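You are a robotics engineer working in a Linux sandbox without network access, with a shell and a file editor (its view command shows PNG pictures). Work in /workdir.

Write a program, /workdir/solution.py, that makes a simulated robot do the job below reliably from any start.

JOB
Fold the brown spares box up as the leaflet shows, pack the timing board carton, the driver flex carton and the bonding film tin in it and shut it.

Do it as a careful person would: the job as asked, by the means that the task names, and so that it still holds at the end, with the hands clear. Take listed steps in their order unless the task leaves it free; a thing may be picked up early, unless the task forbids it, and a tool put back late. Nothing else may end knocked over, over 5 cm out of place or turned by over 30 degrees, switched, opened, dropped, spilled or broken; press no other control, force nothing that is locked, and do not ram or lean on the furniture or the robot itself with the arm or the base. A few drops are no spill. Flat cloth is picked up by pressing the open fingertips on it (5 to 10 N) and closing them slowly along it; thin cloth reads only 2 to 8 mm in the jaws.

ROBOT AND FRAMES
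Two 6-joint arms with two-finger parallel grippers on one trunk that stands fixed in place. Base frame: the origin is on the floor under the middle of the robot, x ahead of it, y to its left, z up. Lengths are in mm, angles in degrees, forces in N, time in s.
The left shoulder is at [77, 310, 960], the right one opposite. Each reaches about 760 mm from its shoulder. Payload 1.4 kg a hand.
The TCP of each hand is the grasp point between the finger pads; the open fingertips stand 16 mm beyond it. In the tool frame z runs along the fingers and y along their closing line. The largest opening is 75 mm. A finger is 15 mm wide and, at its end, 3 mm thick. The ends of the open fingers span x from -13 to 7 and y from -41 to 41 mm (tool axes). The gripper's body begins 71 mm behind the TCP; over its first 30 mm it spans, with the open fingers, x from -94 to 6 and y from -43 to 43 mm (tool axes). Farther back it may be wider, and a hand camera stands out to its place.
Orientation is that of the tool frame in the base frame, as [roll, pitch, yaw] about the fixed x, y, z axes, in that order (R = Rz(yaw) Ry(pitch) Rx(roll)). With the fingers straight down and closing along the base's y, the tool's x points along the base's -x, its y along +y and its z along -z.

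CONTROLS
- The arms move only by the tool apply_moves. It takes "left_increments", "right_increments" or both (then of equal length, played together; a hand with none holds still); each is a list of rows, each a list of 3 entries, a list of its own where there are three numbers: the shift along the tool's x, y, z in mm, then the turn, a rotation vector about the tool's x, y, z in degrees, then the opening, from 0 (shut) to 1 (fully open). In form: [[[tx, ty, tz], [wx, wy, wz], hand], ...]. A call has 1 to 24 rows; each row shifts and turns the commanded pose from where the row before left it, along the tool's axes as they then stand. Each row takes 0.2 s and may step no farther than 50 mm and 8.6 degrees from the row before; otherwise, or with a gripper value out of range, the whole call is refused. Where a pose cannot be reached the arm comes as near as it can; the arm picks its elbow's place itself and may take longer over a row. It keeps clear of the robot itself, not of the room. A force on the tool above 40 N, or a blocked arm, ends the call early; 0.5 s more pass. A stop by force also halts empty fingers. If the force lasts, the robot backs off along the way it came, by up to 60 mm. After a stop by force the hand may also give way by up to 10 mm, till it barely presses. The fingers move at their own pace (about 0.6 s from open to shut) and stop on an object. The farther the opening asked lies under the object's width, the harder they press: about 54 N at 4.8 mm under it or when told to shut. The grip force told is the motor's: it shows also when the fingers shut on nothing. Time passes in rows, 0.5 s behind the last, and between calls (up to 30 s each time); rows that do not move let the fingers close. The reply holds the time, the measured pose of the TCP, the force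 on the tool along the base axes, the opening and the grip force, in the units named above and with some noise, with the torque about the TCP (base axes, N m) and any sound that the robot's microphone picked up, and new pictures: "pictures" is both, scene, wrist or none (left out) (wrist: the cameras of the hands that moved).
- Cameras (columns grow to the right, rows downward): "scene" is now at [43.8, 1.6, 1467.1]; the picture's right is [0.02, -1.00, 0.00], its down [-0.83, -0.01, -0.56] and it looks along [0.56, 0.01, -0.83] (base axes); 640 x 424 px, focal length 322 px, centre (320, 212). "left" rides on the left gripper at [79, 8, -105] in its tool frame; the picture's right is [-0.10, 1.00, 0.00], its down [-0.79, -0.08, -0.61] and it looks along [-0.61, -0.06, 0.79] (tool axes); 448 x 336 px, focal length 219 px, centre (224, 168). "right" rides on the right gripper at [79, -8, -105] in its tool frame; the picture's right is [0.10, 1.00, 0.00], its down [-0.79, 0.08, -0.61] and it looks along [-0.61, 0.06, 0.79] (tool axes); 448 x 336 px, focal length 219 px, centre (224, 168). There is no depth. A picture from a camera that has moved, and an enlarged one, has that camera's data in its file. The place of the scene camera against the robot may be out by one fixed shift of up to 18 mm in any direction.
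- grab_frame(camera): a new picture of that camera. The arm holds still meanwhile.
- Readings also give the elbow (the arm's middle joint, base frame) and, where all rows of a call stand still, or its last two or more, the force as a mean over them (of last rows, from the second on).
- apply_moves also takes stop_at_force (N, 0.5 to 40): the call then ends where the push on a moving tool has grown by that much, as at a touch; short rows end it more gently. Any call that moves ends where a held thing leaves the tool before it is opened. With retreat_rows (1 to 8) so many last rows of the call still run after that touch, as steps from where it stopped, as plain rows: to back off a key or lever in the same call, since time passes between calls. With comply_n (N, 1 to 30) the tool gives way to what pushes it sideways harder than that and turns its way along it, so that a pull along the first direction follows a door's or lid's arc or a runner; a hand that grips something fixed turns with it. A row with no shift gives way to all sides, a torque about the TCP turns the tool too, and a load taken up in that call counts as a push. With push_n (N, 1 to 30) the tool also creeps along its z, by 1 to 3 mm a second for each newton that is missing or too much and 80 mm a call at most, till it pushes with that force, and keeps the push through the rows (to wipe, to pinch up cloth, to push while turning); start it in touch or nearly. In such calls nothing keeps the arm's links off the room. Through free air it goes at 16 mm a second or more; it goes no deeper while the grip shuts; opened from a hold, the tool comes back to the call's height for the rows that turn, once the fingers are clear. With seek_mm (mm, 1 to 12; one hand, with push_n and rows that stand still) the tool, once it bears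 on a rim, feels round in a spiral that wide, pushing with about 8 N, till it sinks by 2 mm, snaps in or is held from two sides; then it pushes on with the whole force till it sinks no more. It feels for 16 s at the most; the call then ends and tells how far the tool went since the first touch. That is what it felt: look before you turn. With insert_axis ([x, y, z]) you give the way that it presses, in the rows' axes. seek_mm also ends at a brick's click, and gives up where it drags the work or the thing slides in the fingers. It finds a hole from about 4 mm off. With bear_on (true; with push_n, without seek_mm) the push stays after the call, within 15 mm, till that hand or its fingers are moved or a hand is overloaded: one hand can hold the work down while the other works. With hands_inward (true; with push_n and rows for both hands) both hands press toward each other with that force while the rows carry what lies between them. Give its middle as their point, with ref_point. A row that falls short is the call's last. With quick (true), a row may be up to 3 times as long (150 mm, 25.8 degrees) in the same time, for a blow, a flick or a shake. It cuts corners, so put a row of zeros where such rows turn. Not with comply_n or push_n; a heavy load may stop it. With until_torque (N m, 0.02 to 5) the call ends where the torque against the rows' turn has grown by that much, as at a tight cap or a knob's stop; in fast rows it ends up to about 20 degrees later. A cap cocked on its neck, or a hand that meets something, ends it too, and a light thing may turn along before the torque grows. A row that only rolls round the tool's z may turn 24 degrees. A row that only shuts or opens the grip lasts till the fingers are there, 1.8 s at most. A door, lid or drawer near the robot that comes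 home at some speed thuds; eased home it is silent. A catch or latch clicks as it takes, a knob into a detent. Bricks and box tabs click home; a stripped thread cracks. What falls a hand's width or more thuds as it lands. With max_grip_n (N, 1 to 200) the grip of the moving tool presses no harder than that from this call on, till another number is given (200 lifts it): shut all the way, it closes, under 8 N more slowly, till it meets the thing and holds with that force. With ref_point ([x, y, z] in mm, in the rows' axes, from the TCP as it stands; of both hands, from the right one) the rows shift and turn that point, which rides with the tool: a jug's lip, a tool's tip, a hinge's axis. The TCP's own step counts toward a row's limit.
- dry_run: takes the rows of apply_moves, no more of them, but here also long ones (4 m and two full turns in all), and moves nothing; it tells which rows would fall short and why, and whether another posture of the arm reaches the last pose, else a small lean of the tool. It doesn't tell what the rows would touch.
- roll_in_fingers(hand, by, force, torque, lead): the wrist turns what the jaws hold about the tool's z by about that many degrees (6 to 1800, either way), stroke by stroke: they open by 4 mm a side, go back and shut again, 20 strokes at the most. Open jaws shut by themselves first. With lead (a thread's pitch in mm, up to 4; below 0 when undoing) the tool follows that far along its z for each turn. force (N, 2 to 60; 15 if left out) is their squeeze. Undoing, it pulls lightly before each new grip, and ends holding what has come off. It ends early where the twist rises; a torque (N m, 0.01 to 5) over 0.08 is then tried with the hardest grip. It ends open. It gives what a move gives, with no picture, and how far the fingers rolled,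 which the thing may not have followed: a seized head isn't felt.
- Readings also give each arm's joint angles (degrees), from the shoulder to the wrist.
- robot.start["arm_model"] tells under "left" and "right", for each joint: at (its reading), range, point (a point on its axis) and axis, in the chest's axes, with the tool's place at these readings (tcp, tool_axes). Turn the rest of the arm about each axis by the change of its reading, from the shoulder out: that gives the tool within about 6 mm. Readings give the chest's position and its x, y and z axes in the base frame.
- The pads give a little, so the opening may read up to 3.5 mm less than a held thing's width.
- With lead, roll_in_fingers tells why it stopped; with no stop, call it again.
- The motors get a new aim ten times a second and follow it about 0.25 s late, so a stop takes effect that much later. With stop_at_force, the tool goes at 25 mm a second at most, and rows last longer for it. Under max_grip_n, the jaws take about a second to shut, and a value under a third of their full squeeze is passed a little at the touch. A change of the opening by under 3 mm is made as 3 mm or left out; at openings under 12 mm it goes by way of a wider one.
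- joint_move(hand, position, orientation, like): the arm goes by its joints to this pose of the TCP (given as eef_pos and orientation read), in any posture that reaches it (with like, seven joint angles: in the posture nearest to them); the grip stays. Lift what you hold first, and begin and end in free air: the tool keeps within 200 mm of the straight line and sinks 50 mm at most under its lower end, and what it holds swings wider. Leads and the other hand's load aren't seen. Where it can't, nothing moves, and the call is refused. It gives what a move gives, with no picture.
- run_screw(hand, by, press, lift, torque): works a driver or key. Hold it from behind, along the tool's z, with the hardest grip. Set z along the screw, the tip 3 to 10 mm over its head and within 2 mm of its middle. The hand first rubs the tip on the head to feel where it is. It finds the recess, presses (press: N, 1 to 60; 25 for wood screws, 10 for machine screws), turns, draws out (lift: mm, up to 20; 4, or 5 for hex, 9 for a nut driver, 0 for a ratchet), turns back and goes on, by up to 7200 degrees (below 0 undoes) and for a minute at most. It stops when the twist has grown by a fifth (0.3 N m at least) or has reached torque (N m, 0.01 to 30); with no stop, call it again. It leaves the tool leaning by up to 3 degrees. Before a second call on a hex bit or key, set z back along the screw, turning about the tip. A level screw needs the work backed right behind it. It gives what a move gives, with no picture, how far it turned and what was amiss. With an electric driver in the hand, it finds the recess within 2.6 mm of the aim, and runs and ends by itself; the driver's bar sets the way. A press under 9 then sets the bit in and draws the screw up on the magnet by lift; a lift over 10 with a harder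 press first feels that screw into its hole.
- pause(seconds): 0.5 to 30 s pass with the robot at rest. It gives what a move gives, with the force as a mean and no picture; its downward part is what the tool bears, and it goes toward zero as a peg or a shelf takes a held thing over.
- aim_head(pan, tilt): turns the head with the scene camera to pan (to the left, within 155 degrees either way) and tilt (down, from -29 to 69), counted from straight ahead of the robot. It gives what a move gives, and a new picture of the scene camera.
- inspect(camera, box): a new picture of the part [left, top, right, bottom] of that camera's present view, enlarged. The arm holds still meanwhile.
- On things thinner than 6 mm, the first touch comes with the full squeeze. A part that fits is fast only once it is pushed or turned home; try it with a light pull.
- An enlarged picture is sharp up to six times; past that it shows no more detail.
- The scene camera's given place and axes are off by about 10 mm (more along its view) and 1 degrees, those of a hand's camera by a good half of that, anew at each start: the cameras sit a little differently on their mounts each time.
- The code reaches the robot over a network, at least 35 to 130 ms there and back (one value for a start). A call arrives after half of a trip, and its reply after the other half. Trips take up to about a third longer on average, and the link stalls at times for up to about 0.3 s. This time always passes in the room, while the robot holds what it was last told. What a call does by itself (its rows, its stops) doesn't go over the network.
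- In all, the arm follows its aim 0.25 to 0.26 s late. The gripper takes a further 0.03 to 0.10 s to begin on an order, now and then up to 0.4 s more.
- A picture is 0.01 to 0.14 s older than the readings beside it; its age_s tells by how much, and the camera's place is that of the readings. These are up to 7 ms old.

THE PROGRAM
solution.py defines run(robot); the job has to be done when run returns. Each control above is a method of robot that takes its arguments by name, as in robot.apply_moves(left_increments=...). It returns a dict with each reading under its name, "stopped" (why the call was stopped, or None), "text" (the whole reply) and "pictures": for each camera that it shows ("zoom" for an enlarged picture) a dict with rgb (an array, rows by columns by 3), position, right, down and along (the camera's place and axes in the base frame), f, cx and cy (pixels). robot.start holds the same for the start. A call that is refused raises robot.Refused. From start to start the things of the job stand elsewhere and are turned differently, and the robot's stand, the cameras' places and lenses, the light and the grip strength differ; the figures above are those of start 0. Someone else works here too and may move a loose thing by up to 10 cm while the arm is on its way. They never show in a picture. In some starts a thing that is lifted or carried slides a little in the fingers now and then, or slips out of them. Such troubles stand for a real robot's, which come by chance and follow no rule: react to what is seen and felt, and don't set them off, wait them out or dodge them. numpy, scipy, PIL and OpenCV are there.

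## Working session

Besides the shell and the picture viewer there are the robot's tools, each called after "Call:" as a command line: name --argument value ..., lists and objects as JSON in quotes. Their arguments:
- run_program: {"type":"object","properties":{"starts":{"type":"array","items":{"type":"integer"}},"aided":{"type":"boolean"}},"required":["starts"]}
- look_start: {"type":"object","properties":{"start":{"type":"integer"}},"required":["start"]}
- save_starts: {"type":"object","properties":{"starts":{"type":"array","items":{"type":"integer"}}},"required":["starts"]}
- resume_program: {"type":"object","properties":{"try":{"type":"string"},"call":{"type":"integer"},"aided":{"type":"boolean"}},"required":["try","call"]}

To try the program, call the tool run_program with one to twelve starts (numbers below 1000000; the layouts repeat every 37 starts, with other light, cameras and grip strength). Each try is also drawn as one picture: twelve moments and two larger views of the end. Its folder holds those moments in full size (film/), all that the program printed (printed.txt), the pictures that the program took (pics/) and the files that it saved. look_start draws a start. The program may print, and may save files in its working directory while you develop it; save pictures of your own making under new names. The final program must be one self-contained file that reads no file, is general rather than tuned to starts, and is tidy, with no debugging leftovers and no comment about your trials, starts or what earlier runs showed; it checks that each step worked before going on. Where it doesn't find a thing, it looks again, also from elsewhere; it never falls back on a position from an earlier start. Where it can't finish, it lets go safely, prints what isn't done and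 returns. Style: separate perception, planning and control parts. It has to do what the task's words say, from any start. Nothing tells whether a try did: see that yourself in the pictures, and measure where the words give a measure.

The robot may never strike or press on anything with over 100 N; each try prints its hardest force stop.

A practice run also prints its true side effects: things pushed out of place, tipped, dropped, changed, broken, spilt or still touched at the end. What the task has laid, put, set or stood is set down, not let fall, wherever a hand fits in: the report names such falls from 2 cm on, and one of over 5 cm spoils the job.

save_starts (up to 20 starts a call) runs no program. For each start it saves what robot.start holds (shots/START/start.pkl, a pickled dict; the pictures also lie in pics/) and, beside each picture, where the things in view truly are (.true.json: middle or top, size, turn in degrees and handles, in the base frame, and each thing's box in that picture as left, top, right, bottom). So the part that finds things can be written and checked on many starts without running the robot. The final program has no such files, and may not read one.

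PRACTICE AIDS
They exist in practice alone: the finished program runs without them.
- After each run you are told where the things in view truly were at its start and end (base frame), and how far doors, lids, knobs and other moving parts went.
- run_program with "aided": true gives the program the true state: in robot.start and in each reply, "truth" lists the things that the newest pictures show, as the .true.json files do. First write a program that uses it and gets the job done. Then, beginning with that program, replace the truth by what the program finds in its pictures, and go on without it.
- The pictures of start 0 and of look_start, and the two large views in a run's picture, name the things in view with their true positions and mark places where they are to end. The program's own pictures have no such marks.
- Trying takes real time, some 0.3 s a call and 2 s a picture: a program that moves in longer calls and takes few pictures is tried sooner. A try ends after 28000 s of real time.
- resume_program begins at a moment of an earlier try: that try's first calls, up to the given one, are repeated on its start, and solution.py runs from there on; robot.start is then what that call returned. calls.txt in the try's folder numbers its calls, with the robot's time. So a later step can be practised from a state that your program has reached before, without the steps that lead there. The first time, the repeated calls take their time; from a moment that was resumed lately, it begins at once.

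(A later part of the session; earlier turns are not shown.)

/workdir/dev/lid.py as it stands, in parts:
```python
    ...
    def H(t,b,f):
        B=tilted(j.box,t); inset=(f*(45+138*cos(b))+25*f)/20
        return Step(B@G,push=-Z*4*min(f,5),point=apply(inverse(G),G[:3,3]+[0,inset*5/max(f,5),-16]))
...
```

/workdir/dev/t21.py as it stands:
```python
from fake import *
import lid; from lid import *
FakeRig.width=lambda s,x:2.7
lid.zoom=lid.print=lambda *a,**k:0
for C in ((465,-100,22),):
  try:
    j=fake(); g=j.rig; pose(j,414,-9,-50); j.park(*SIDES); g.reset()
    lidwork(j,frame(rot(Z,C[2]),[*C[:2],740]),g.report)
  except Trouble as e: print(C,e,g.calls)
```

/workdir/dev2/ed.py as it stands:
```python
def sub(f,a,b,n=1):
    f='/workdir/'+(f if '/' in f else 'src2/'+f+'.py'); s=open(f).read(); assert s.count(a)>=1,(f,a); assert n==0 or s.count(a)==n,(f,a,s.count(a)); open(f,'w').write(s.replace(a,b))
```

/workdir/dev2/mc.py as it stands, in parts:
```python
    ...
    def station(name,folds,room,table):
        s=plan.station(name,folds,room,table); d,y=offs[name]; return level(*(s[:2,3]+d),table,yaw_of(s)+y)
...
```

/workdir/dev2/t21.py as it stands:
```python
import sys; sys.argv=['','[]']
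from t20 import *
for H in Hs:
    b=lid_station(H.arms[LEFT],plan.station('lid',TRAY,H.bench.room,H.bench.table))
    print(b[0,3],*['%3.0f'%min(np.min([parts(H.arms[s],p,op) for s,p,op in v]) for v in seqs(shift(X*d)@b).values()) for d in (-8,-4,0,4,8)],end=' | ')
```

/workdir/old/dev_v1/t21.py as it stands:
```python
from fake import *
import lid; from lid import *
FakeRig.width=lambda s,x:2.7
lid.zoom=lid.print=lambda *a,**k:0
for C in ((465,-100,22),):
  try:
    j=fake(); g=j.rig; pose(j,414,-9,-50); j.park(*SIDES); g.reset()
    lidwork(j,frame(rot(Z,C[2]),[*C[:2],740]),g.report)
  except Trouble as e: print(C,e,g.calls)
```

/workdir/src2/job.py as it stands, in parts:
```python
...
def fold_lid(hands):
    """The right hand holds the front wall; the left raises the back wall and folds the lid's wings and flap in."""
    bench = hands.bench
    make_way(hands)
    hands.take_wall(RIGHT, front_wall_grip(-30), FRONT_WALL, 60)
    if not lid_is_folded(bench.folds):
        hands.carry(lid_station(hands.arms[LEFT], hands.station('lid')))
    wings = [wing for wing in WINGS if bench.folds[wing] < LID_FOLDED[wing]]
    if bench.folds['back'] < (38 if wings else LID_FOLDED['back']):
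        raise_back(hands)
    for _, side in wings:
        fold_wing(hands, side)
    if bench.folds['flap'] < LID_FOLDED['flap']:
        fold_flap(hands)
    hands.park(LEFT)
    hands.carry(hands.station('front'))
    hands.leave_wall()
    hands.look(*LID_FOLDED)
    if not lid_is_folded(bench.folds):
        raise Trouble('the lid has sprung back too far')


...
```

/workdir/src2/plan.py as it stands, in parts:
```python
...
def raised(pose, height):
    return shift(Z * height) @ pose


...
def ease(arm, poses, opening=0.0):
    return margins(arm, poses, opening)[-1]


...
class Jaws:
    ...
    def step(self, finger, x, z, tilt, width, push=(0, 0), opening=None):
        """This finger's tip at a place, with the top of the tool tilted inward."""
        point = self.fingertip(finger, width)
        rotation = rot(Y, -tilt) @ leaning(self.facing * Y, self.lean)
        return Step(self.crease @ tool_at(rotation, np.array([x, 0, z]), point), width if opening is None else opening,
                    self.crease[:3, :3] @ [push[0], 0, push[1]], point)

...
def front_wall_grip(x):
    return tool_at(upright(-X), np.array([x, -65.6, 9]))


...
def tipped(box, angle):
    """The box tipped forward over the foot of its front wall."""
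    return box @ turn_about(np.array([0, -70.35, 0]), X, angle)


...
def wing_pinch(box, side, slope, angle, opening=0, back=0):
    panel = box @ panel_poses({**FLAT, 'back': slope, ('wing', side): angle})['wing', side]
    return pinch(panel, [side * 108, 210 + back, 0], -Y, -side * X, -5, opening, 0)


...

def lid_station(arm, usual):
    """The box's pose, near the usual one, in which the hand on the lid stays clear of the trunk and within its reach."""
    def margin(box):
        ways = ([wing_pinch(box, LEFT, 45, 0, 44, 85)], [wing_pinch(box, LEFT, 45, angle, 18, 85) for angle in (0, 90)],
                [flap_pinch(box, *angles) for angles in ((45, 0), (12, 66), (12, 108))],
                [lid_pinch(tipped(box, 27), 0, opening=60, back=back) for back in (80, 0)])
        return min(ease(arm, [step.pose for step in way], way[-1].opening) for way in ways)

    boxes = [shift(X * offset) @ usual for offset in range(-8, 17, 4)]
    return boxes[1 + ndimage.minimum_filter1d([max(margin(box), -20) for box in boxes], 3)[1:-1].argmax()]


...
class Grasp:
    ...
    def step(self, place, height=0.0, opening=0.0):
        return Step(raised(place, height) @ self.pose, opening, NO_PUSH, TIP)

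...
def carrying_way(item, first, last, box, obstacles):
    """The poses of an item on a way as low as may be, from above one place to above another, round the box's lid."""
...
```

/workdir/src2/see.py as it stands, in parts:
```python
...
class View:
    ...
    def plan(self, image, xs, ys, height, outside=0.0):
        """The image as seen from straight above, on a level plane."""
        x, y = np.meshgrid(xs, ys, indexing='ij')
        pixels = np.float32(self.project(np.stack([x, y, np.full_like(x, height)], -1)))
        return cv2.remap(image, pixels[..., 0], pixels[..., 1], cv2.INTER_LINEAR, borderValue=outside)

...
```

```bash
cd /workdir/dev2; export OMP_NUM_THREADS=1 OPENBLAS_NUM_THREADS=1; sed -n 446p ../src2/job.py; python3 - <<'E'
from ed import sub
sub('plan','''        ways = ([wing_pinch(box, LEFT, 45, 0, 44, 85)], [wing_pinch(box, LEFT, 45, angle, 18, 85) for angle in (0, 90)],
''','''        ways = ([wing_pinch(box, LEFT, 44, 0, 44, back) for back in (85, 40, 0)],
''')
sub('plan','range(-8, 17, 4)','range(-8, 21, 4)')
E
python3 t21.py 2>&1 | tail -1; (timeout 500 python3 mc.py 'range(30)' '[8,44,52,59]+list(range(80,200,2))' > ../tmp/mc_a.txt 2>&1 &) ; timeout 500 python3 mc.py 'range(30)' '[11,61,69,75]+list(range(81,200,2))' > ../tmp/mc_b.txt 2>&1; cat ../tmp/mc_[ab].txt | grep -c ok$; cat ../tmp/mc_[ab].txt | grep -v ok$ | uniq | sed 's/  */ /g; s/\. / /g; s/\.]/]/g' | cut -c1-420
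```

```text
    rig.move(LEFT, at(rest, first, 44), stride=15)
478.0   7   6   5   5   4 | 482.0  10  10   9   9   8 | 482.0   9   8   8   7   6 | 482.0  10   9   8   8   7 | 490.0   9   4  -2 -14 -99 | 486.0  10   9   9   8   7 | 478.0   7   7   6   6   5 | 482.0   5   5   5   4   4 | 490.0   6   6   5   5   4 | 482.0  11  10  10   9   5 | 478.0   8   8   7   6   6 | 486.0   5   5   4   3   2 | 478.0   9   9   9   8   8 | 486.0   9   8   8   7   6 | 482.0  11  10  10   9   8 | 474.0   8  10   9   8   8 | 478.0   4   4   3   2   2 | 490.0   9   9   8   7   2 | 486.0   5   4   4   3   2 | 478.0   8   9   8   8   7 | 474.0  10   9   9   8   7 | 486.0   6   6   5   4   4 | 482.0   8   8   8   7   7 | 478.0   9   9   8   8   7 | 36
52 /079_start3 25s edge 234 leaf 698 [384 204] -81 [448 417]100 [ 344 -141]-94 [ 481 -145]-106 elbow=25:r@raise_back:422
84 082_start14 26s edge 226 leaf 746 [429 103] -80 [430 472]-106 [ 330 -117]-106 [468 -84]-93 elbow=26:r@drag:154
94 /084_start8 29s edge 234 leaf 746 [532 81] 96 [454 333]-104 [ 387 -142]-62 [ 522 -133]-97 elbow=22:l@drag:154
100 /079_start3 25s edge 234 leaf 698 [457 169] -86 [438 415]80 [ 353 -119]-70 [481 -88]-91 elbow=27:r@raise_back:422
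91 084_start54 24s edge 190 leaf 690 [486 92] 82 [430 309]-87 [ 290 -297]-83 [ 405 -218]-102 elbow=25:l@look:42
```

```bash
cd /workdir/dev2; export OMP_NUM_THREADS=1 OPENBLAS_NUM_THREADS=1; python3 - <<'E'
from ed import sub
sub('plan','''def lid_station(arm, usual):
    """The box's pose, near the usual one, in which the hand on the lid stays clear of the trunk and within its reach."""
''','''def lid_station(arms, usual, grip):
    """The box's pose, near the usual one, in which the hands best keep clear of the trunk and within their reach."""
''')
sub('plan','''        return min(ease(arm, [step.pose for step in way], way[-1].opening) for way in ways)
''','''        return min(ease(arms[RIGHT], [box @ grip, tipped(box, 27) @ grip]),
                   *(ease(arms[LEFT], [step.pose for step in way], way[-1].opening) for way in ways))
''')
sub('job',"lid_station(hands.arms[LEFT], hands.station('lid'))","lid_station(hands.arms, hands.station('lid'), hands.grip)")
sub('dev2/t21.py',"lid_station(H.arms[LEFT],plan.station('lid',TRAY,H.bench.room,H.bench.table))","lid_station(H.arms,plan.station('lid',TRAY,H.bench.room,H.bench.table),front_wall_grip(-30))")
E
python3 t21.py 2>&1 | tail -1 | cut -c1-200; (timeout 540 python3 mc.py 'range(30)' 'range(120,300,2)' > ../tmp/mc_a.txt 2>&1 &) ; timeout 540 python3 mc.py 'range(30)' 'range(121,300,2)' > ../tmp/mc_b.txt 2>&1; cat ../tmp/mc_[ab].txt | grep -c ok$; cat ../tmp/mc_[ab].txt | grep -v ok$ | uniq | sed 's/  */ /g; s/\. / /g; s/\.]/]/g' | cut -c1-420
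```

```text
478.0   7   6   5   5   4 | 482.0  10  10   9   9   8 | 482.0   9   8   8   7   6 | 482.0  10   9   8   8   7 | 482.0   4   7   9   4  -2 | 486.0  10   9   9   8   7 | 478.0   7   7   6   6   5 | 482.
37
122 079_start17 27s edge 190 leaf 690 [486 27] 87 [429 271]-72 [ 234 -205]-77 [ 402 -246]-89 elbow=27:r@drag:154
While setting the driver flex carton aside: there is no way to take the driver flex carton where it has to go.
136 084_start15 14s edge 158 leaf 650 [329 -21] -133 [401 335]115 [ 216 -174]-56 [ 309 -237]-110 TROUBLE draw the blank into place: the driver flex carton is in the way ['draw_into_place:141', 'make_way:511'] now [329 -21] -133 [401 335]115 [ 216 -174]-56 [ 300 -280]-110
146 079_start17 25s edge 190 leaf 690 [483 47] 90 [385 310]-93 [ 300 -241]-106 [ 493 -269]-98 elbow=20:l@look:42
158 082_start18 25s edge 274 leaf 766 [530 171] -53 [536 444]-95 [ 474 -152]-75 [ 561 -181]-91 elbow=27:r@drag:154
127 /079_start9 23s edge 242 leaf 754 [411 25] -53 [470 324]-101 [ 353 -250]-83 [ 462 -247]-83 elbow=26:r@drag:154
139 084_start54 28s edge 190 leaf 690 [497 10] 106 [434 293]-107 [ 239 -306]-74 [ 418 -296]-88 elbow=27:l@drag:154
```

```bash
cd /workdir/dev2; python3 - <<'E'
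from ed import sub
sub('plan','''        arm = arms[grasp.side]
        if all(ease(arm, [pose @ grasp.pose], FULL_OPENING) > 5 for pose in (place, target)):
            way = [raised(place, 50), *carrying_way(item, place, target, box, obstacles)[::2], target]
            if ease(arm, [pose @ grasp.pose for pose in way], FULL_OPENING) > 3:
                return grasp, target
''','''        arm, opening = arms[grasp.side], grasp.width + grasp.PLAY
        ends = (place, opening), (raised(place, 50), FULL_OPENING), (target, opening)
        if all(ease(arm, [pose @ grasp.pose], width) > 4 for pose, width in ends):
            way = [raised(place, 50), *carrying_way(item, place, target, box, obstacles)[::2], target]
            if ease(arm, [pose @ grasp.pose for pose in way], opening) > 3:
                return grasp, target
''')
E
OMP_NUM_THREADS=1 python3 mc.py 'range(30)' '[136]' | uniq | cut -c1-300; cd ..
```

```text
136 084_start15 20s ok
```

Call:
run_program --starts '[40,50,37,38,39,41,42,46]' --aided true

```text
start 40: the program ran to its end; ended at 906 s after 500 calls; force stops 0; side effects: none; picture: runs/085_start40/film.png
truly, at the start (base frame, mm): brown spares box middle [407.0, 166.0, 741.0], turned -100.0 degrees; timing board carton middle [461.0, 406.0, 749.0], turned 76.0 degrees; brown spares box inside top [409.0, 166.0, 743.0], turned -100.0 degrees; driver flex carton middle [338.0, -117.0, 749.0], turned -95.0 degrees; bonding film tin middle [478.0, -114.0, 749.0], turned -91.0 degrees; brown spares box right side middle [389.0, 58.0, 741.0], turned to 0.0 degrees (shut 90.0, open 0.0); brown spares box right front ear middle [296.0, 74.0, 741.0], turned to -0.0 degrees (shut 90.0, open 0.0); brown spares box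 left front ear middle [332.0, 289.0, 741.0], turned to -0.0 degrees (shut 90.0, open 0.0); brown spares box front wall middle [317.0, 181.0, 741.0], turned to -0.0 degrees (shut 90.0, open 0.0); brown spares box wall top middle [291.0, 186.0, 741.0], turned to -0.0 degrees (shut 90.0, open 0.0); brown spares box inner wall middle [266.0, 190.0, 741.0], turned to 0.0 degrees (shut 90.0, open 0.0); brown spares box left side middle [425.0, 274.0, 741.0], turned to 0.0 degrees (shut 90.0, open 0.0); brown spares box right back ear middle [478.0, 43.0, 741.0], turned to 0.0 degrees (shut 90.0, open 0.0); brown spares box left back ear middle [515.0, 258.0, 741.0], turned to 0.0 degrees (shut 90.0, open 0.0); brown spares box back wall middle [497.0, 151.0, 741.0], turned to -0.0 degrees (shut 90.0, open 0.0); brown spares box right lid wing middle [569.0, 38.0, 741.0], turned to 0.0 degrees (shut 90.0, open 0.0)
truly, at the end (base frame, mm): brown spares box middle [420.0, -75.0, 741.0], turned -1.0 degrees; timing board carton middle [378.0, -70.0, 752.0], turned 88.0 degrees; brown spares box inside top [420.0, -73.0, 743.0], turned -1.0 degrees; brown spares box wall top middle [419.0, -141.0, 786.0], turned to 90.7 degrees (shut 90.0, open 0.0); brown spares box front wall middle [419.0, -144.0, 764.0], turned to 89.4 degrees (shut 90.0, open 0.0); brown spares box inner wall middle [419.0, -138.0, 764.0], turned to 89.9 degrees (shut 90.0, open 0.0); brown spares box lid flap middle [419.0, -133.0, 762.0], turned to 82.3 degrees (shut 90.0, open 0.0); brown spares box left side middle [334.0, -73.0, 764.0], turned to 90.9 degrees (shut 90.0, open 0.0); brown spares box left lid wing middle [338.0, -68.0, 766.0], turned to 89.6 degrees (shut 90.0, open 0.0); brown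 spares box lid middle [420.0, -68.0, 783.0], turned to 95.5 degrees (shut 90.0, open 0.0)
truly, parts that move: brown spares box right side turns from 90 (shut) to 0 (open) degrees: 0 at the start, 0 to 150.9 on the way, 89.7 at the end; brown spares box right front ear turns from 90 (shut) to 0 (open) degrees: -0 at the start, -39 to 158.2 on the way, 89.6 at the end; brown spares box left front ear turns from 90 (shut) to 0 (open) degrees: -0 at the start, -25.6 to 158.6 on the way, 89.6 at the end; brown spares box front wall turns from 90 (shut) to 0 (open) degrees: -0 at the start, -0 to 90.6 on the way, 89.4 at the end; brown spares box wall top turns from 90 (shut) to 0 (open) degrees: -0 at the start, -0 to 90.7 on the way, 90.7 at the end; brown spares box inner wall turns from 90 (shut) to 0 (open) degrees: 0 at the start, 0 to 112.1 on the way, 89.9 at the end; brown spares box left side turns from 90 (shut) to 0 (open) degrees: 0 at the start, 0 to 147.1 on the way, 90.9 at the end; brown spares box right back ear turns from 90 (shut) to 0 (open) degrees: 0 at the start, -39.5 to 152 on the way, 90.2 at the end
  !! 296 roll_front:358 stopped in row 1 (right hand): the held thing left the tool; the commanded pose is now the measured one
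While trying to pack the bonding film tin: the bonding film tin has been moved.
15 shut the box call 500 t=905 (420,-75,-1) Rs=90 Rfe=90 Lfe=90 front=89 top=91 inner=90 Ls=91 Rbe=90 Lbe=89 back=87 Rw=90 Lw=90 lid=96 flap=82

start 50: the program ran to its end; ended at 933 s after 498 calls; force stops 0; side effects: none; picture: runs/085_start50/film.png
truly, at the start (base frame, mm): brown spares box middle [482.0, 83.0, 741.0], turned -76.0 degrees; timing board carton middle [498.0, 300.0, 749.0], turned -91.0 degrees; brown spares box inside top [484.0, 83.0, 743.0], turned -76.0 degrees; driver flex carton middle [442.0, -224.0, 749.0], turned -98.0 degrees; bonding film tin middle [543.0, -211.0, 749.0], turned -90.0 degrees; brown spares box left front ear middle [365.0, 167.0, 741.0], turned to -0.0 degrees (shut 90.0, open 0.0); brown spares box left side middle [456.0, 189.0, 741.0], turned to 0.0 degrees (shut 90.0, open 0.0); brown spares box wall top middle [368.0, 55.0, 741.0], turned to -0.0 degrees (shut 90.0, open 0.0); brown spares box front wall middle [393.0, 61.0, 741.0], turned to -0.0 degrees (shut 90.0, open 0.0); brown spares box inner wall middle [343.0, 49.0, 741.0], turned to 0.0 degrees (shut 90.0, open 0.0); brown spares box left back ear middle [545.0, 210.0, 741.0], turned to 0.0 degrees (shut 90.0, open 0.0); brown spares box right front ear middle [416.0, -45.0, 741.0], turned to -0.0 degrees (shut 90.0, open 0.0); brown spares box back wall middle [571.0, 104.0, 741.0], turned to -0.0 degrees (shut 90.0, open 0.0); brown spares box right side middle [508.0, -24.0, 741.0], turned to 0.0 degrees (shut 90.0, open 0.0); brown spares box left lid wing middle [635.0, 221.0, 741.0], turned to 0.0 degrees (shut 90.0, open 0.0); brown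 spares box right back ear middle [596.0, -2.0, 741.0], turned to 0.0 degrees (shut 90.0, open 0.0)
truly, at the end (base frame, mm): brown spares box middle [408.0, -75.0, 741.0], turned -2.0 degrees; timing board carton middle [369.0, -69.0, 752.0], turned -91.0 degrees; brown spares box inside top [408.0, -73.0, 743.0], turned -2.0 degrees; brown spares box wall top middle [406.0, -141.0, 786.0], turned to 93.2 degrees (shut 90.0, open 0.0); brown spares box front wall middle [406.0, -144.0, 764.0], turned to 89.4 degrees (shut 90.0, open 0.0); brown spares box inner wall middle [406.0, -137.0, 764.0], turned to 87.4 degrees (shut 90.0, open 0.0); brown spares box lid flap middle [406.0, -133.0, 762.0], turned to 82.3 degrees (shut 90.0, open 0.0); brown spares box left side middle [322.0, -72.0, 764.0], turned to 91.5 degrees (shut 90.0, open 0.0); brown spares box left lid wing middle [326.0, -67.0, 766.0], turned to 89.6 degrees (shut 90.0, open 0.0); brown spares box lid middle [408.0, -68.0, 783.0], turned to 95.5 degrees (shut 90.0, open 0.0)
truly, parts that move: brown spares box left front ear turns from 90 (shut) to 0 (open) degrees: -0 at the start, -44.9 to 155.5 on the way, 89.6 at the end; brown spares box left side turns from 90 (shut) to 0 (open) degrees: 0 at the start, 0 to 152.4 on the way, 91.5 at the end; brown spares box wall top turns from 90 (shut) to 0 (open) degrees: -0 at the start, -0 to 93.2 on the way, 93.2 at the end; brown spares box front wall turns from 90 (shut) to 0 (open) degrees: -0 at the start, -0.7 to 90.7 on the way, 89.4 at the end; brown spares box inner wall turns from 90 (shut) to 0 (open) degrees: 0 at the start, 0 to 111 on the way, 87.4 at the end; brown spares box left back ear turns from 90 (shut) to 0 (open) degrees: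 0 at the start, -45.4 to 146.5 on the way, 89.5 at the end; brown spares box right front ear turns from 90 (shut) to 0 (open) degrees: -0 at the start, -37.2 to 158.7 on the way, 89.6 at the end; brown spares box back wall turns from 90 (shut) to 0 (open) degrees: -0 at the start, -2.4 to 90.6 on the way, 87.4 at the end
While trying to pack the timing board carton: the left hand does not hold the timing board carton.
15 shut the box call 498 t=932 (408,-75,-2) Lfe=90 Ls=92 top=93 front=89 inner=87 Lbe=90 Rfe=90 back=87 Rs=90 Lw=90 Rbe=89 lid=96 Rw=90 flap=82

start 37: the program ran to its end; ended at 865 s after 465 calls; force stops 0; side effects: none; picture: runs/085_start37/film.png
truly, at the start (base frame, mm): brown spares box middle [442.0, 23.0, 741.0], turned -69.0 degrees; timing board carton middle [501.0, 230.0, 749.0], turned -88.0 degrees; brown spares box inside top [444.0, 23.0, 743.0], turned -69.0 degrees; driver flex carton middle [436.0, -268.0, 749.0], turned -103.0 degrees; bonding film tin middle [534.0, -252.0, 749.0], turned -90.0 degrees; brown spares box left front ear middle [315.0, 91.0, 741.0], turned to -0.0 degrees (shut 90.0, open 0.0); brown spares box right front ear middle [393.0, -113.0, 741.0], turned to -0.0 degrees (shut 90.0, open 0.0); brown spares box left side middle [403.0, 125.0, 741.0], turned to 0.0 degrees (shut 90.0, open 0.0); brown spares box front wall middle [357.0, -10.0, 741.0], turned to -0.0 degrees (shut 90.0, open 0.0); brown spares box wall top middle [333.0, -19.0, 741.0], turned to -0.0 degrees (shut 90.0, open 0.0); brown spares box inner wall middle [309.0, -29.0, 741.0], turned to -0.0 degrees (shut 90.0, open 0.0); brown spares box right side middle [481.0, -79.0, 741.0], turned to 0.0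 degrees (shut 90.0, open 0.0); brown spares box left back ear middle [488.0, 157.0, 741.0], turned to 0.0 degrees (shut 90.0, open 0.0); brown spares box back wall middle [528.0, 55.0, 741.0], turned to -0.0 degrees (shut 90.0, open 0.0); brown spares box right back ear middle [566.0, -46.0, 741.0], turned to 0.0 degrees (shut 90.0, open 0.0); brown spares box left lid wing middle [576.0, 180.0, 741.0], turned to 0.0 degrees (shut 90.0, open 0.0)
truly, at the end (base frame, mm): brown spares box middle [422.0, -72.0, 741.0], turned 0.0 degrees; timing board carton middle [381.0, -68.0, 752.0], turned -91.0 degrees; brown spares box inside top [422.0, -70.0, 743.0], turned 0.0 degrees; brown spares box wall top middle [422.0, -138.0, 787.0], turned to 88.7 degrees (shut 90.0, open 0.0); brown spares box front wall middle [422.0, -142.0, 764.0], turned to 89.4 degrees (shut 90.0, open 0.0); brown spares box inner wall middle [422.0, -135.0, 764.0], turned to 91.9 degrees (shut 90.0, open 0.0); brown spares box lid flap middle [422.0, -130.0, 762.0], turned to 82.3 degrees (shut 90.0, open 0.0); brown spares box left side middle [336.0, -72.0, 764.0], turned to 90.5 degrees (shut 90.0, open 0.0); brown spares box left lid wing middle [340.0, -67.0, 766.0], turned to 90.1 degrees (shut 90.0, open 0.0)
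truly, parts that move: brown spares box left front ear turns from 90 (shut) to 0 (open) degrees: -0 at the start, -40.7 to 158.4 on the way, 89.6 at the end; brown spares box right front ear turns from 90 (shut) to 0 (open) degrees: -0 at the start, -27.8 to 160.1 on the way, 89.6 at the end; brown spares box left side turns from 90 (shut) to 0 (open) degrees: 0 at the start, 0 to 151.4 on the way, 90.5 at the end; brown spares box front wall turns from 90 (shut) to 0 (open) degrees: -0 at the start, -0.1 to 90.7 on the way, 89.4 at the end; brown spares box wall top turns from 90 (shut) to 0 (open) degrees: -0 at the start, -0 to 89 on the way, 88.7 at the end; brown spares box inner wall turns from 90 (shut) to 0 (open) degrees: -0 at the start, -0 to 111 on the way, 91.9 at the end; brown spares box right side turns from 90 (shut) to 0 (open) degrees: 0 at the start, 0 to 147.9 on the way, 89.7 at the end; brown spares box left back ear turns from 90 (shut) to 0 (open) degrees: 0 at the start, -41.3 to 150.6 on the way, 89.4 at the end
  !! 248 roll_front:358 stopped in row 1 (right hand): the held thing left the tool; the commanded pose is now the measured one
  !! 252 roll_front:360 stopped in row 5 (right hand): the held thing left the tool; the commanded pose is now the measured one
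  !! 253 roll_front:360 stopped (right hand): the held thing left the tool; the commanded pose is now the measured one
15 shut the box call 465 t=864 (422,-72,0) Lfe=90 Rfe=90 Ls=90 front=89 top=89 inner=92 Rs=90 Lbe=89 back=87 Rbe=89 Lw=90 lid=96 Rw=89 flap=82

start 38: the program ran to its end; ended at 837 s after 473 calls; force stops 0; side effects: none; picture: runs/085_start38/film.png
truly, at the start (base frame, mm): brown spares box middle [379.0, -12.0, 741.0], turned -109.0 degrees; timing board carton middle [462.0, 298.0, 749.0], turned -92.0 degrees; brown spares box inside top [381.0, -12.0, 743.0], turned -109.0 degrees; driver flex carton middle [338.0, -260.0, 749.0], turned -70.0 degrees; bonding film tin middle [502.0, -274.0, 749.0], turned -72.0 degrees; brown spares box right side middle [345.0, -115.0, 741.0], turned to 0.0 degrees (shut 90.0, open 0.0); brown spares box right back ear middle [431.0, -144.0, 741.0], turned to 0.0 degrees (shut 90.0, open 0.0); brown spares box inner wall middle [244.0, 34.0, 741.0], turned to -0.0 degrees (shut 90.0, open 0.0); brown spares box wall top middle [268.0, 26.0, 741.0], turned to -0.0 degrees (shut 90.0, open 0.0); brown spares box front wall middle [292.0, 17.0, 741.0], turned to -0.0 degrees (shut 90.0, open 0.0); brown spares box right front ear middle [255.0, -85.0, 741.0], turned to -0.0 degrees (shut 90.0, open 0.0); brown spares box left front ear middle [325.0, 122.0, 741.0], turned to -0.0 degrees (shut 90.0, open 0.0); brown spares box right lid wing middle [520.0, -163.0, 741.0], turned to 0.0 degrees (shut 90.0, open 0.0); brown spares box left side middle [414.0, 92.0, 741.0], turned to 0.0 degrees (shut 90.0, open 0.0); brown spares box back wall middle [466.0, -41.0, 741.0],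 turned to -0.0 degrees (shut 90.0, open 0.0); brown spares box lid middle [548.0, -69.0, 741.0], turned to -0.0 degrees (shut 90.0, open 0.0)
truly, at the end (base frame, mm): brown spares box middle [432.0, -74.0, 741.0], turned -2.0 degrees; timing board carton middle [388.0, -68.0, 752.0], turned -92.0 degrees; brown spares box wall top middle [429.0, -140.0, 787.0], turned to 90.3 degrees (shut 90.0, open 0.0); brown spares box front wall middle [429.0, -143.0, 764.0], turned to 89.4 degrees (shut 90.0, open 0.0); brown spares box inner wall middle [429.0, -137.0, 764.0], turned to 90.3 degrees (shut 90.0, open 0.0); brown spares box lid flap middle [429.0, -132.0, 768.0], turned to 85.2 degrees (shut 90.0, open 0.0); brown spares box left side middle [345.0, -70.0, 764.0], turned to 89.2 degrees (shut 90.0, open 0.0); brown spares box left lid wing middle [350.0, -66.0, 770.0], turned to 89.8 degrees (shut 90.0, open 0.0)
truly, parts that move: brown spares box right side turns from 90 (shut) to 0 (open) degrees: 0 at the start, 0 to 147.4 on the way, 89.2 at the end; brown spares box right back ear turns from 90 (shut) to 0 (open) degrees: 0 at the start, -27 to 150.8 on the way, 89.3 at the end; brown spares box inner wall turns from 90 (shut) to 0 (open) degrees: -0 at the start, -0 to 110.5 on the way, 90.3 at the end; brown spares box wall top turns from 90 (shut) to 0 (open) degrees: -0 at the start, -0.1 to 90.3 on the way, 90.3 at the end; brown spares box front wall turns from 90 (shut) to 0 (open) degrees: -0 at the start, -0.3 to 90.7 on the way, 89.4 at the end; brown spares box right front ear turns from 90 (shut) to 0 (open) degrees: -0 at the start, -26.5 to 159.8 on the way, 89.6 at the end; brown spares box left front ear turns from 90 (shut) to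 0 (open) degrees: -0 at the start, -27.8 to 160.3 on the way, 89.6 at the end; brown spares box right lid wing turns from 90 (shut) to 0 (open) degrees: 0 at the start, -0.6 to 154.2 on the way, 89.1 at the end
15 shut the box call 473 t=837 (432,-74,-2) Rs=89 Rbe=89 inner=90 top=90 front=89 Rfe=90 Lfe=90 Rw=89 Ls=89 back=87 lid=93 Lbe=89 Lw=90 flap=85

start 39: the program ran to its end; ended at 898 s after 516 calls; force stops 0; side effects: none; picture: runs/085_start39/film.png
truly, at the start (base frame, mm): brown spares box middle [317.0, 114.0, 741.0], turned -81.0 degrees; timing board carton middle [360.0, 317.0, 749.0], turned -86.0 degrees; brown spares box inside top [319.0, 114.0, 743.0], turned -81.0 degrees; driver flex carton middle [253.0, -154.0, 749.0], turned -65.0 degrees; bonding film tin middle [406.0, -155.0, 749.0], turned -72.0 degrees; brown spares box left side middle [299.0, 222.0, 741.0], turned to 0.0 degrees (shut 90.0, open 0.0); brown spares box left back ear middle [389.0, 237.0, 741.0], turned to 0.0 degrees (shut 90.0, open 0.0); brown spares box right side middle [335.0, 6.0, 741.0], turned to 0.0 degrees (shut 90.0, open 0.0); brown spares box right front ear middle [242.0, -9.0, 741.0], turned to -0.0 degrees (shut 90.0, open 0.0); brown spares box left front ear middle [206.0, 206.0, 741.0], turned to -0.0 degrees (shut 90.0, open 0.0); brown spares box right back ear middle [425.0, 22.0, 741.0], turned to 0.0 degrees (shut 90.0, open 0.0); brown spares box back wall middle [408.0, 129.0, 741.0], turned to -0.0 degrees (shut 90.0, open 0.0); brown spares box left lid wing middle [479.0, 241.0, 741.0], turned to 0.0 degrees (shut 90.0, open 0.0); brown spares box front wall middle [226.0, 99.0, 741.0], turned to -0.0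 degrees (shut 90.0, open 0.0); brown spares box wall top middle [201.0, 95.0, 741.0], turned to -0.0 degrees (shut 90.0, open 0.0); brown spares box lid middle [493.0, 143.0, 741.0], turned to 0.0 degrees (shut 90.0, open 0.0)
truly, at the end (base frame, mm): brown spares box middle [425.0, -66.0, 741.0], turned -2.0 degrees; timing board carton middle [384.0, -59.0, 752.0], turned -92.0 degrees; brown spares box inside top [425.0, -65.0, 743.0], turned -2.0 degrees; brown spares box wall top middle [423.0, -132.0, 787.0], turned to 86.4 degrees (shut 90.0, open 0.0); brown spares box front wall middle [423.0, -136.0, 764.0], turned to 89.4 degrees (shut 90.0, open 0.0); brown spares box inner wall middle [424.0, -129.0, 765.0], turned to 94.2 degrees (shut 90.0, open 0.0); brown spares box lid flap middle [424.0, -125.0, 762.0], turned to 82.3 degrees (shut 90.0, open 0.0); brown spares box left side middle [339.0, -64.0, 764.0], turned to 89.7 degrees (shut 90.0, open 0.0); brown spares box left lid wing middle [344.0, -59.0, 766.0], turned to 89.7 degrees (shut 90.0, open 0.0)
truly, parts that move: brown spares box left side turns from 90 (shut) to 0 (open) degrees: 0 at the start, 0 to 148.8 on the way, 89.7 at the end; brown spares box left back ear turns from 90 (shut) to 0 (open) degrees: 0 at the start, -30.5 to 145.5 on the way, 89.4 at the end; brown spares box right side turns from 90 (shut) to 0 (open) degrees: 0 at the start, -0.1 to 147.7 on the way, 89.7 at the end; brown spares box right front ear turns from 90 (shut) to 0 (open) degrees: -0 at the start, -27.4 to 157.9 on the way, 89.6 at the end; brown spares box left front ear turns from 90 (shut) to 0 (open) degrees: -0 at the start, -29.8 to 159.1 on the way, 89.6 at the end; brown spares box right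 back ear turns from 90 (shut) to 0 (open) degrees: 0 at the start, -27.8 to 150.6 on the way, 90.1 at the end; brown spares box back wall turns from 90 (shut) to 0 (open) degrees: -0 at the start, -0.8 to 90.6 on the way, 87.4 at the end; brown spares box left lid wing turns from 90 (shut) to 0 (open) degrees: 0 at the start, 0 to 151.6 on the way, 89.7 at the end
15 shut the box call 516 t=898 (425,-66,-2) Ls=90 Lbe=89 Rs=90 Rfe=90 Lfe=90 Rbe=90 back=87 Lw=90 front=89 top=86 lid=96 inner=94 flap=82 Rw=90

start 41: the program ran to its end; ended at 889 s after 486 calls; force stops 0; side effects: none; picture: runs/085_start41/film.png
truly, at the start (base frame, mm): brown spares box middle [348.0, 131.0, 741.0], turned -126.0 degrees; timing board carton middle [395.0, 363.0, 749.0], turned -85.0 degrees; brown spares box inside top [350.0, 130.0, 743.0], turned -126.0 degrees; driver flex carton middle [351.0, -154.0, 749.0], turned -127.0 degrees; bonding film tin middle [448.0, -160.0, 749.0], turned -64.0 degrees; brown spares box left front ear middle [337.0, 275.0, 741.0], turned to -0.0 degrees (shut 90.0, open 0.0); brown spares box front wall middle [274.0, 186.0, 741.0], turned to -0.0 degrees (shut 90.0, open 0.0); brown spares box left side middle [413.0, 219.0, 741.0], turned to 0.0 degrees (shut 90.0, open 0.0); brown spares box right back ear middle [357.0, -11.0, 741.0], turned to 0.0 degrees (shut 90.0, open 0.0); brown spares box wall top middle [253.0, 201.0, 741.0], turned to -0.0 degrees (shut 90.0, open 0.0); brown spares box right side middle [284.0, 43.0, 741.0], turned to 0.0 degrees (shut 90.0, open 0.0); brown spares box inner wall middle [233.0, 216.0, 741.0], turned to 0.0 degrees (shut 90.0, open 0.0); brown spares box right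 lid wing middle [436.0, -56.0, 741.0], turned to 0.0 degrees (shut 90.0, open 0.0); brown spares box right front ear middle [208.0, 99.0, 741.0], turned to -0.0 degrees (shut 90.0, open 0.0); brown spares box left back ear middle [486.0, 165.0, 741.0], turned to 0.0 degrees (shut 90.0, open 0.0); brown spares box back wall middle [422.0, 77.0, 741.0], turned to -0.0 degrees (shut 90.0, open 0.0)
truly, at the end (base frame, mm): brown spares box middle [417.0, -70.0, 741.0], turned -1.0 degrees; timing board carton middle [374.0, -63.0, 752.0], turned -91.0 degrees; brown spares box inside top [417.0, -68.0, 743.0], turned -1.0 degrees; brown spares box wall top middle [415.0, -136.0, 787.0], turned to 88.5 degrees (shut 90.0, open 0.0); brown spares box front wall middle [415.0, -139.0, 764.0], turned to 89.4 degrees (shut 90.0, open 0.0); brown spares box inner wall middle [415.0, -133.0, 765.0], turned to 92.1 degrees (shut 90.0, open 0.0); brown spares box lid flap middle [415.0, -128.0, 762.0], turned to 82.4 degrees (shut 90.0, open 0.0); brown spares box left side middle [330.0, -68.0, 764.0], turned to 90.9 degrees (shut 90.0, open 0.0); brown spares box left lid wing middle [334.0, -63.0, 766.0], turned to 88.9 degrees (shut 90.0, open 0.0)
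truly, parts that move: brown spares box left front ear turns from 90 (shut) to 0 (open) degrees: -0 at the start, -38.8 to 159.8 on the way, 89.6 at the end; brown spares box front wall turns from 90 (shut) to 0 (open) degrees: -0 at the start, -0 to 90.7 on the way, 89.4 at the end; brown spares box left side turns from 90 (shut) to 0 (open) degrees: 0 at the start, 0 to 150.8 on the way, 90.9 at the end; brown spares box right back ear turns from 90 (shut) to 0 (open) degrees: 0 at the start, -29.3 to 151.4 on the way, 89.4 at the end; brown spares box wall top turns from 90 (shut) to 0 (open) degrees: -0 at the start, -0 to 88.5 on the way, 88.5 at the end; brown spares box right side turns from 90 (shut) to 0 (open) degrees: 0 at the start, 0 to 148.6 on the way, 89.7 at the end; brown spares box inner wall turns from 90 (shut) to 0 (open) degrees: 0 at the start, 0 to 110.9 on the way, 92.1 at the end; brown spares box right lid wing turns from 90 (shut) to 0 (open) degrees: 0 at the start, -0.1 to 153.3 on the way, 90.1 at the end
15 shut the box call 486 t=888 (417,-70,-1) Lfe=90 front=89 Ls=91 Rbe=89 top=88 Rs=90 inner=92 Rw=90 Rfe=90 Lbe=89 back=87 lid=96 Lw=89 flap=82

start 42: the program ran to its end; ended at 932 s after 528 calls; force stops 0; side effects: none; picture: runs/085_start42/film.png
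truly, at the start (base frame, mm): brown spares box middle [351.0, 27.0, 741.0], turned -99.0 degrees; timing board carton middle [399.0, 249.0, 749.0], turned -89.0 degrees; brown spares box inside top [352.0, 27.0, 743.0], turned -99.0 degrees; driver flex carton middle [311.0, -301.0, 749.0], turned -111.0 degrees; bonding film tin middle [433.0, -314.0, 749.0], turned -80.0 degrees; brown spares box front wall middle [260.0, 43.0, 741.0], turned to -0.0 degrees (shut 90.0, open 0.0); brown spares box wall top middle [235.0, 47.0, 741.0], turned to -0.0 degrees (shut 90.0, open 0.0); brown spares box inner wall middle [210.0, 51.0, 741.0], turned to -0.0 degrees (shut 90.0, open 0.0); brown spares box right front ear middle [240.0, -65.0, 741.0], turned to -0.0 degrees (shut 90.0, open 0.0); brown spares box right side middle [333.0, -80.0, 741.0], turned to 0.0 degrees (shut 90.0, open 0.0); brown spares box left front ear middle [276.0, 150.0, 741.0], turned to -0.0 degrees (shut 90.0, open 0.0); brown spares box left side middle [369.0, 135.0, 741.0], turned to 0.0 degrees (shut 90.0, open 0.0); brown spares box right back ear middle [423.0, -95.0, 741.0], turned to 0.0 degrees (shut 90.0, open 0.0); brown spares box back wall middle [441.0, 12.0, 741.0], turned to -0.0 degrees (shut 90.0, open 0.0); brown spares box left back ear middle [459.0, 120.0, 741.0], turned to 0.0 degrees (shut 90.0, open 0.0); brown spares box right lid wing middle [513.0, -100.0, 741.0], turned to 0.0 degrees (shut 90.0, open 0.0)
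truly, at the end (base frame, mm): brown spares box middle [420.0, -65.0, 741.0], turned 0.0 degrees; timing board carton middle [380.0, -58.0, 752.0], turned -89.0 degrees; brown spares box wall top middle [420.0, -131.0, 786.0], turned to 91.2 degrees (shut 90.0, open 0.0); brown spares box front wall middle [420.0, -135.0, 764.0], turned to 89.4 degrees (shut 90.0, open 0.0); brown spares box inner wall middle [420.0, -128.0, 764.0], turned to 89.4 degrees (shut 90.0, open 0.0); brown spares box lid flap middle [420.0, -124.0, 768.0], turned to 85.1 degrees (shut 90.0, open 0.0); brown spares box left side middle [333.0, -65.0, 764.0], turned to 89.4 degrees (shut 90.0, open 0.0); brown spares box left lid wing middle [338.0, -61.0, 770.0], turned to 89.8 degrees (shut 90.0, open 0.0); brown spares box lid middle [420.0, -58.0, 786.0], turned to 92.9 degrees (shut 90.0, open 0.0)
truly, parts that move: brown spares box front wall turns from 90 (shut) to 0 (open) degrees: -0 at the start, -0 to 90.7 on the way, 89.4 at the end; brown spares box wall top turns from 90 (shut) to 0 (open) degrees: -0 at the start, -0 to 91.2 on the way, 91.2 at the end; brown spares box inner wall turns from 90 (shut) to 0 (open) degrees: -0 at the start, -0 to 112 on the way, 89.4 at the end; brown spares box right front ear turns from 90 (shut) to 0 (open) degrees: -0 at the start, -24.7 to 159 on the way, 89.6 at the end; brown spares box right side turns from 90 (shut) to 0 (open) degrees: 0 at the start, 0 to 146.8 on the way, 89.3 at the end; brown spares box left front ear turns from 90 (shut) to 0 (open) degrees: -0 at the start, -33.4 to 159.2 on the way, 89.6 at the end; brown spares box left side turns from 90 (shut) to 0 (open) degrees: 0 at the start, 0 to 149.6 on the way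, 89.4 at the end; brown spares box right back ear turns from 90 (shut) to 0 (open) degrees: 0 at the start, -25.2 to 150.8 on the way, 89.3 at the end
  !! 267 roll_front:358 stopped in row 1 (right hand): the held thing left the tool; the commanded pose is now the measured one
  !! 271 roll_front:358 stopped in row 1 (right hand): the held thing left the tool; the commanded pose is now the measured one
  !! 275 roll_front:360 stopped in row 5 (right hand): the held thing left the tool; the commanded pose is now the measured one
  !! 276 roll_front:360 stopped (right hand): the held thing left the tool; the commanded pose is now the measured one
  !! 389 set_down:580 stopped in row 18 (right hand): the held thing left the tool; the commanded pose is now the measured one
While trying to pack the driver flex carton: a thing has slipped out of the fingers.
While trying to shut the box: the lid is not down.
While trying to shut the box: the lid is not down.
While trying to shut the box: the lid is not down.
While trying to shut the box: the lid is not down.
15 shut the box FAILED call 528 t=931 (420,-65,0) front=89 top=91 inner=89 Rfe=90 Rs=89 Lfe=90 Ls=89 Rbe=89 back=87 Lbe=89 Rw=90 Lw=90 lid=93 flap=85

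start 46: the program ran to its end; ended at 844 s after 462 calls; force stops 0; side effects: none; picture: runs/085_start46/film.png
truly, at the start (base frame, mm): brown spares box middle [358.0, 33.0, 741.0], turned -69.0 degrees; timing board carton middle [436.0, 288.0, 749.0], turned -87.0 degrees; brown spares box inside top [360.0, 33.0, 743.0], turned -69.0 degrees; driver flex carton middle [341.0, -256.0, 749.0], turned -72.0 degrees; bonding film tin middle [498.0, -253.0, 749.0], turned -97.0 degrees; brown spares box left side middle [318.0, 134.0, 741.0], turned to 0.0 degrees (shut 90.0, open 0.0); brown spares box left back ear middle [403.0, 167.0, 741.0], turned to 0.0 degrees (shut 90.0, open 0.0); brown spares box back wall middle [443.0, 66.0, 741.0], turned to -0.0 degrees (shut 90.0, open 0.0); brown spares box left lid wing middle [490.0, 191.0, 741.0], turned to 0.0 degrees (shut 90.0, open 0.0); brown spares box left front ear middle [230.0, 100.0, 741.0], turned to -0.0 degrees (shut 90.0, open 0.0); brown spares box right front ear middle [310.0, -103.0, 741.0], turned to -0.0 degrees (shut 90.0, open 0.0); brown spares box lid middle [524.0, 98.0, 741.0], turned to -0.0 degrees (shut 90.0, open 0.0); brown spares box front wall middle [273.0, -1.0, 741.0], turned to -0.0 degrees (shut 90.0, open 0.0); brown spares box wall top middle [249.0, -10.0, 741.0], turned to -0.0 degrees (shut 90.0, open 0.0); brown spares box right side middle [398.0, -69.0, 741.0], turned to 0.0 degrees (shut 90.0, open 0.0); brown spares box inner wall middle [225.0, -20.0, 741.0], turned to -0.0 degrees (shut 90.0, open 0.0)
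truly, at the end (base frame, mm): brown spares box middle [411.0, -68.0, 741.0], turned 0.0 degrees; timing board carton middle [368.0, -59.0, 752.0], turned -90.0 degrees; brown spares box inside top [411.0, -66.0, 743.0], turned 0.0 degrees; brown spares box wall top middle [411.0, -134.0, 787.0], turned to 90.3 degrees (shut 90.0, open 0.0); brown spares box front wall middle [411.0, -137.0, 764.0], turned to 89.4 degrees (shut 90.0, open 0.0); brown spares box inner wall middle [411.0, -131.0, 764.0], turned to 90.3 degrees (shut 90.0, open 0.0); brown spares box lid flap middle [411.0, -126.0, 762.0], turned to 82.3 degrees (shut 90.0, open 0.0); brown spares box left side middle [324.0, -68.0, 764.0], turned to 90.0 degrees (shut 90.0, open 0.0); brown spares box left lid wing middle [329.0, -63.0, 766.0], turned to 90.1 degrees (shut 90.0, open 0.0)
truly, parts that move: brown spares box left side turns from 90 (shut) to 0 (open) degrees: 0 at the start, 0 to 150.6 on the way, 90 at the end; brown spares box left back ear turns from 90 (shut) to 0 (open) degrees: 0 at the start, -38.3 to 150.2 on the way, 89.4 at the end; brown spares box back wall turns from 90 (shut) to 0 (open) degrees: -0 at the start, -2.3 to 90.6 on the way, 87.4 at the end; brown spares box left lid wing turns from 90 (shut) to 0 (open) degrees: 0 at the start, 0 to 151.7 on the way, 90.1 at the end; brown spares box left front ear turns from 90 (shut) to 0 (open) degrees: -0 at the start, -37.7 to 160.9 on the way, 89.6 at the end; brown spares box right front ear turns from 90 (shut) to 0 (open) degrees: -0 at the start, -31.3 to 158.6 on the way, 89.6 at the end; brown spares box lid turns from 90 (shut) to 0 (open) degrees: -0 at the start, -5.9 to 95.6 on the way, 95.5 at the end;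 brown spares box front wall turns from 90 (shut) to 0 (open) degrees: -0 at the start, -0 to 90.7 on the way, 89.4 at the end
  !! 252 roll_front:358 stopped in row 1 (right hand): the held thing left the tool; the commanded pose is now the measured one
  !! 256 roll_front:358 stopped in row 1 (right hand): the held thing left the tool; the commanded pose is now the measured one
While trying to pack the timing board carton: the timing board carton is no longer there.
15 shut the box call 462 t=844 (411,-68,0) Ls=90 Lbe=89 back=87 Lw=90 Lfe=90 Rfe=90 lid=96 front=89 top=90 Rs=90 inner=90 flap=82 Rbe=89 Rw=89
```

```bash
cd /workdir; ls; ls old; cp -r src2 old/src2_085; wc src2/*; cat use.sh; cat dev2/build.py
```

```text
dev
dev2
lg.sh
mont.py
old
pics
runs
shots
solution.py
src
src2
start0
tmp
use.sh
dev_v1
e1.py
e2.py
e3.py
e4.py
e5.py
e6.py
e7.py
e8.py
kin.py
mot.py
src2_079
src2_082
src2_084
src_v1
t1.py
t2.py
t3.py
t4.py
t5.py
t6.py
vis.py
   111    630   5413 src2/bench.py
   152    894   6836 src2/blank.py
   410   2362  21172 src2/ctl.py
   117    341   3040 src2/geo.py
   736   3930  35472 src2/job.py
   463   3108  23158 src2/plan.py
   253   1659  13299 src2/see.py
  2242  12924 108390 total
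#!/bin/bash
# use.sh 'python statements with robot in scope'
cat > /workdir/solution.py <<EOT
import sys
sys.path.insert(0,'/workdir/dev2'); sys.dont_write_bytecode=True
import h
from h import *
def run(robot):
    $1
EOT
"""Joins src2 into one file: build.py OUT"""
import re,sys
HEAD='''"""Folds the brown spares box, packs the two cartons and the tin in it, and shuts it.

The arms are soft and their readings are off, so the program first learns their errors from pictures of the flat
blank. It then follows the leaflet: sides, ears, rolled front wall, back wall, the lid's wings and flap, packing,
shutting. Each step is checked by sight or by feel, and tried again if it has gone wrong.

Parts: geometry, the box's model, perception, control, what is known of the table, planning, the job.
"""
'''
parts=[]
for n in 'geo blank see ctl bench plan job'.split():
    s=open(f'/workdir/src2/{n}.py').read()
    parts.append(re.sub(r'^from \w+ import \*\n+','',s).rstrip('\n'))
open(sys.argv[1],'w').write(HEAD+'\n'+'\n\n\n'.join(parts)+'\n')
```

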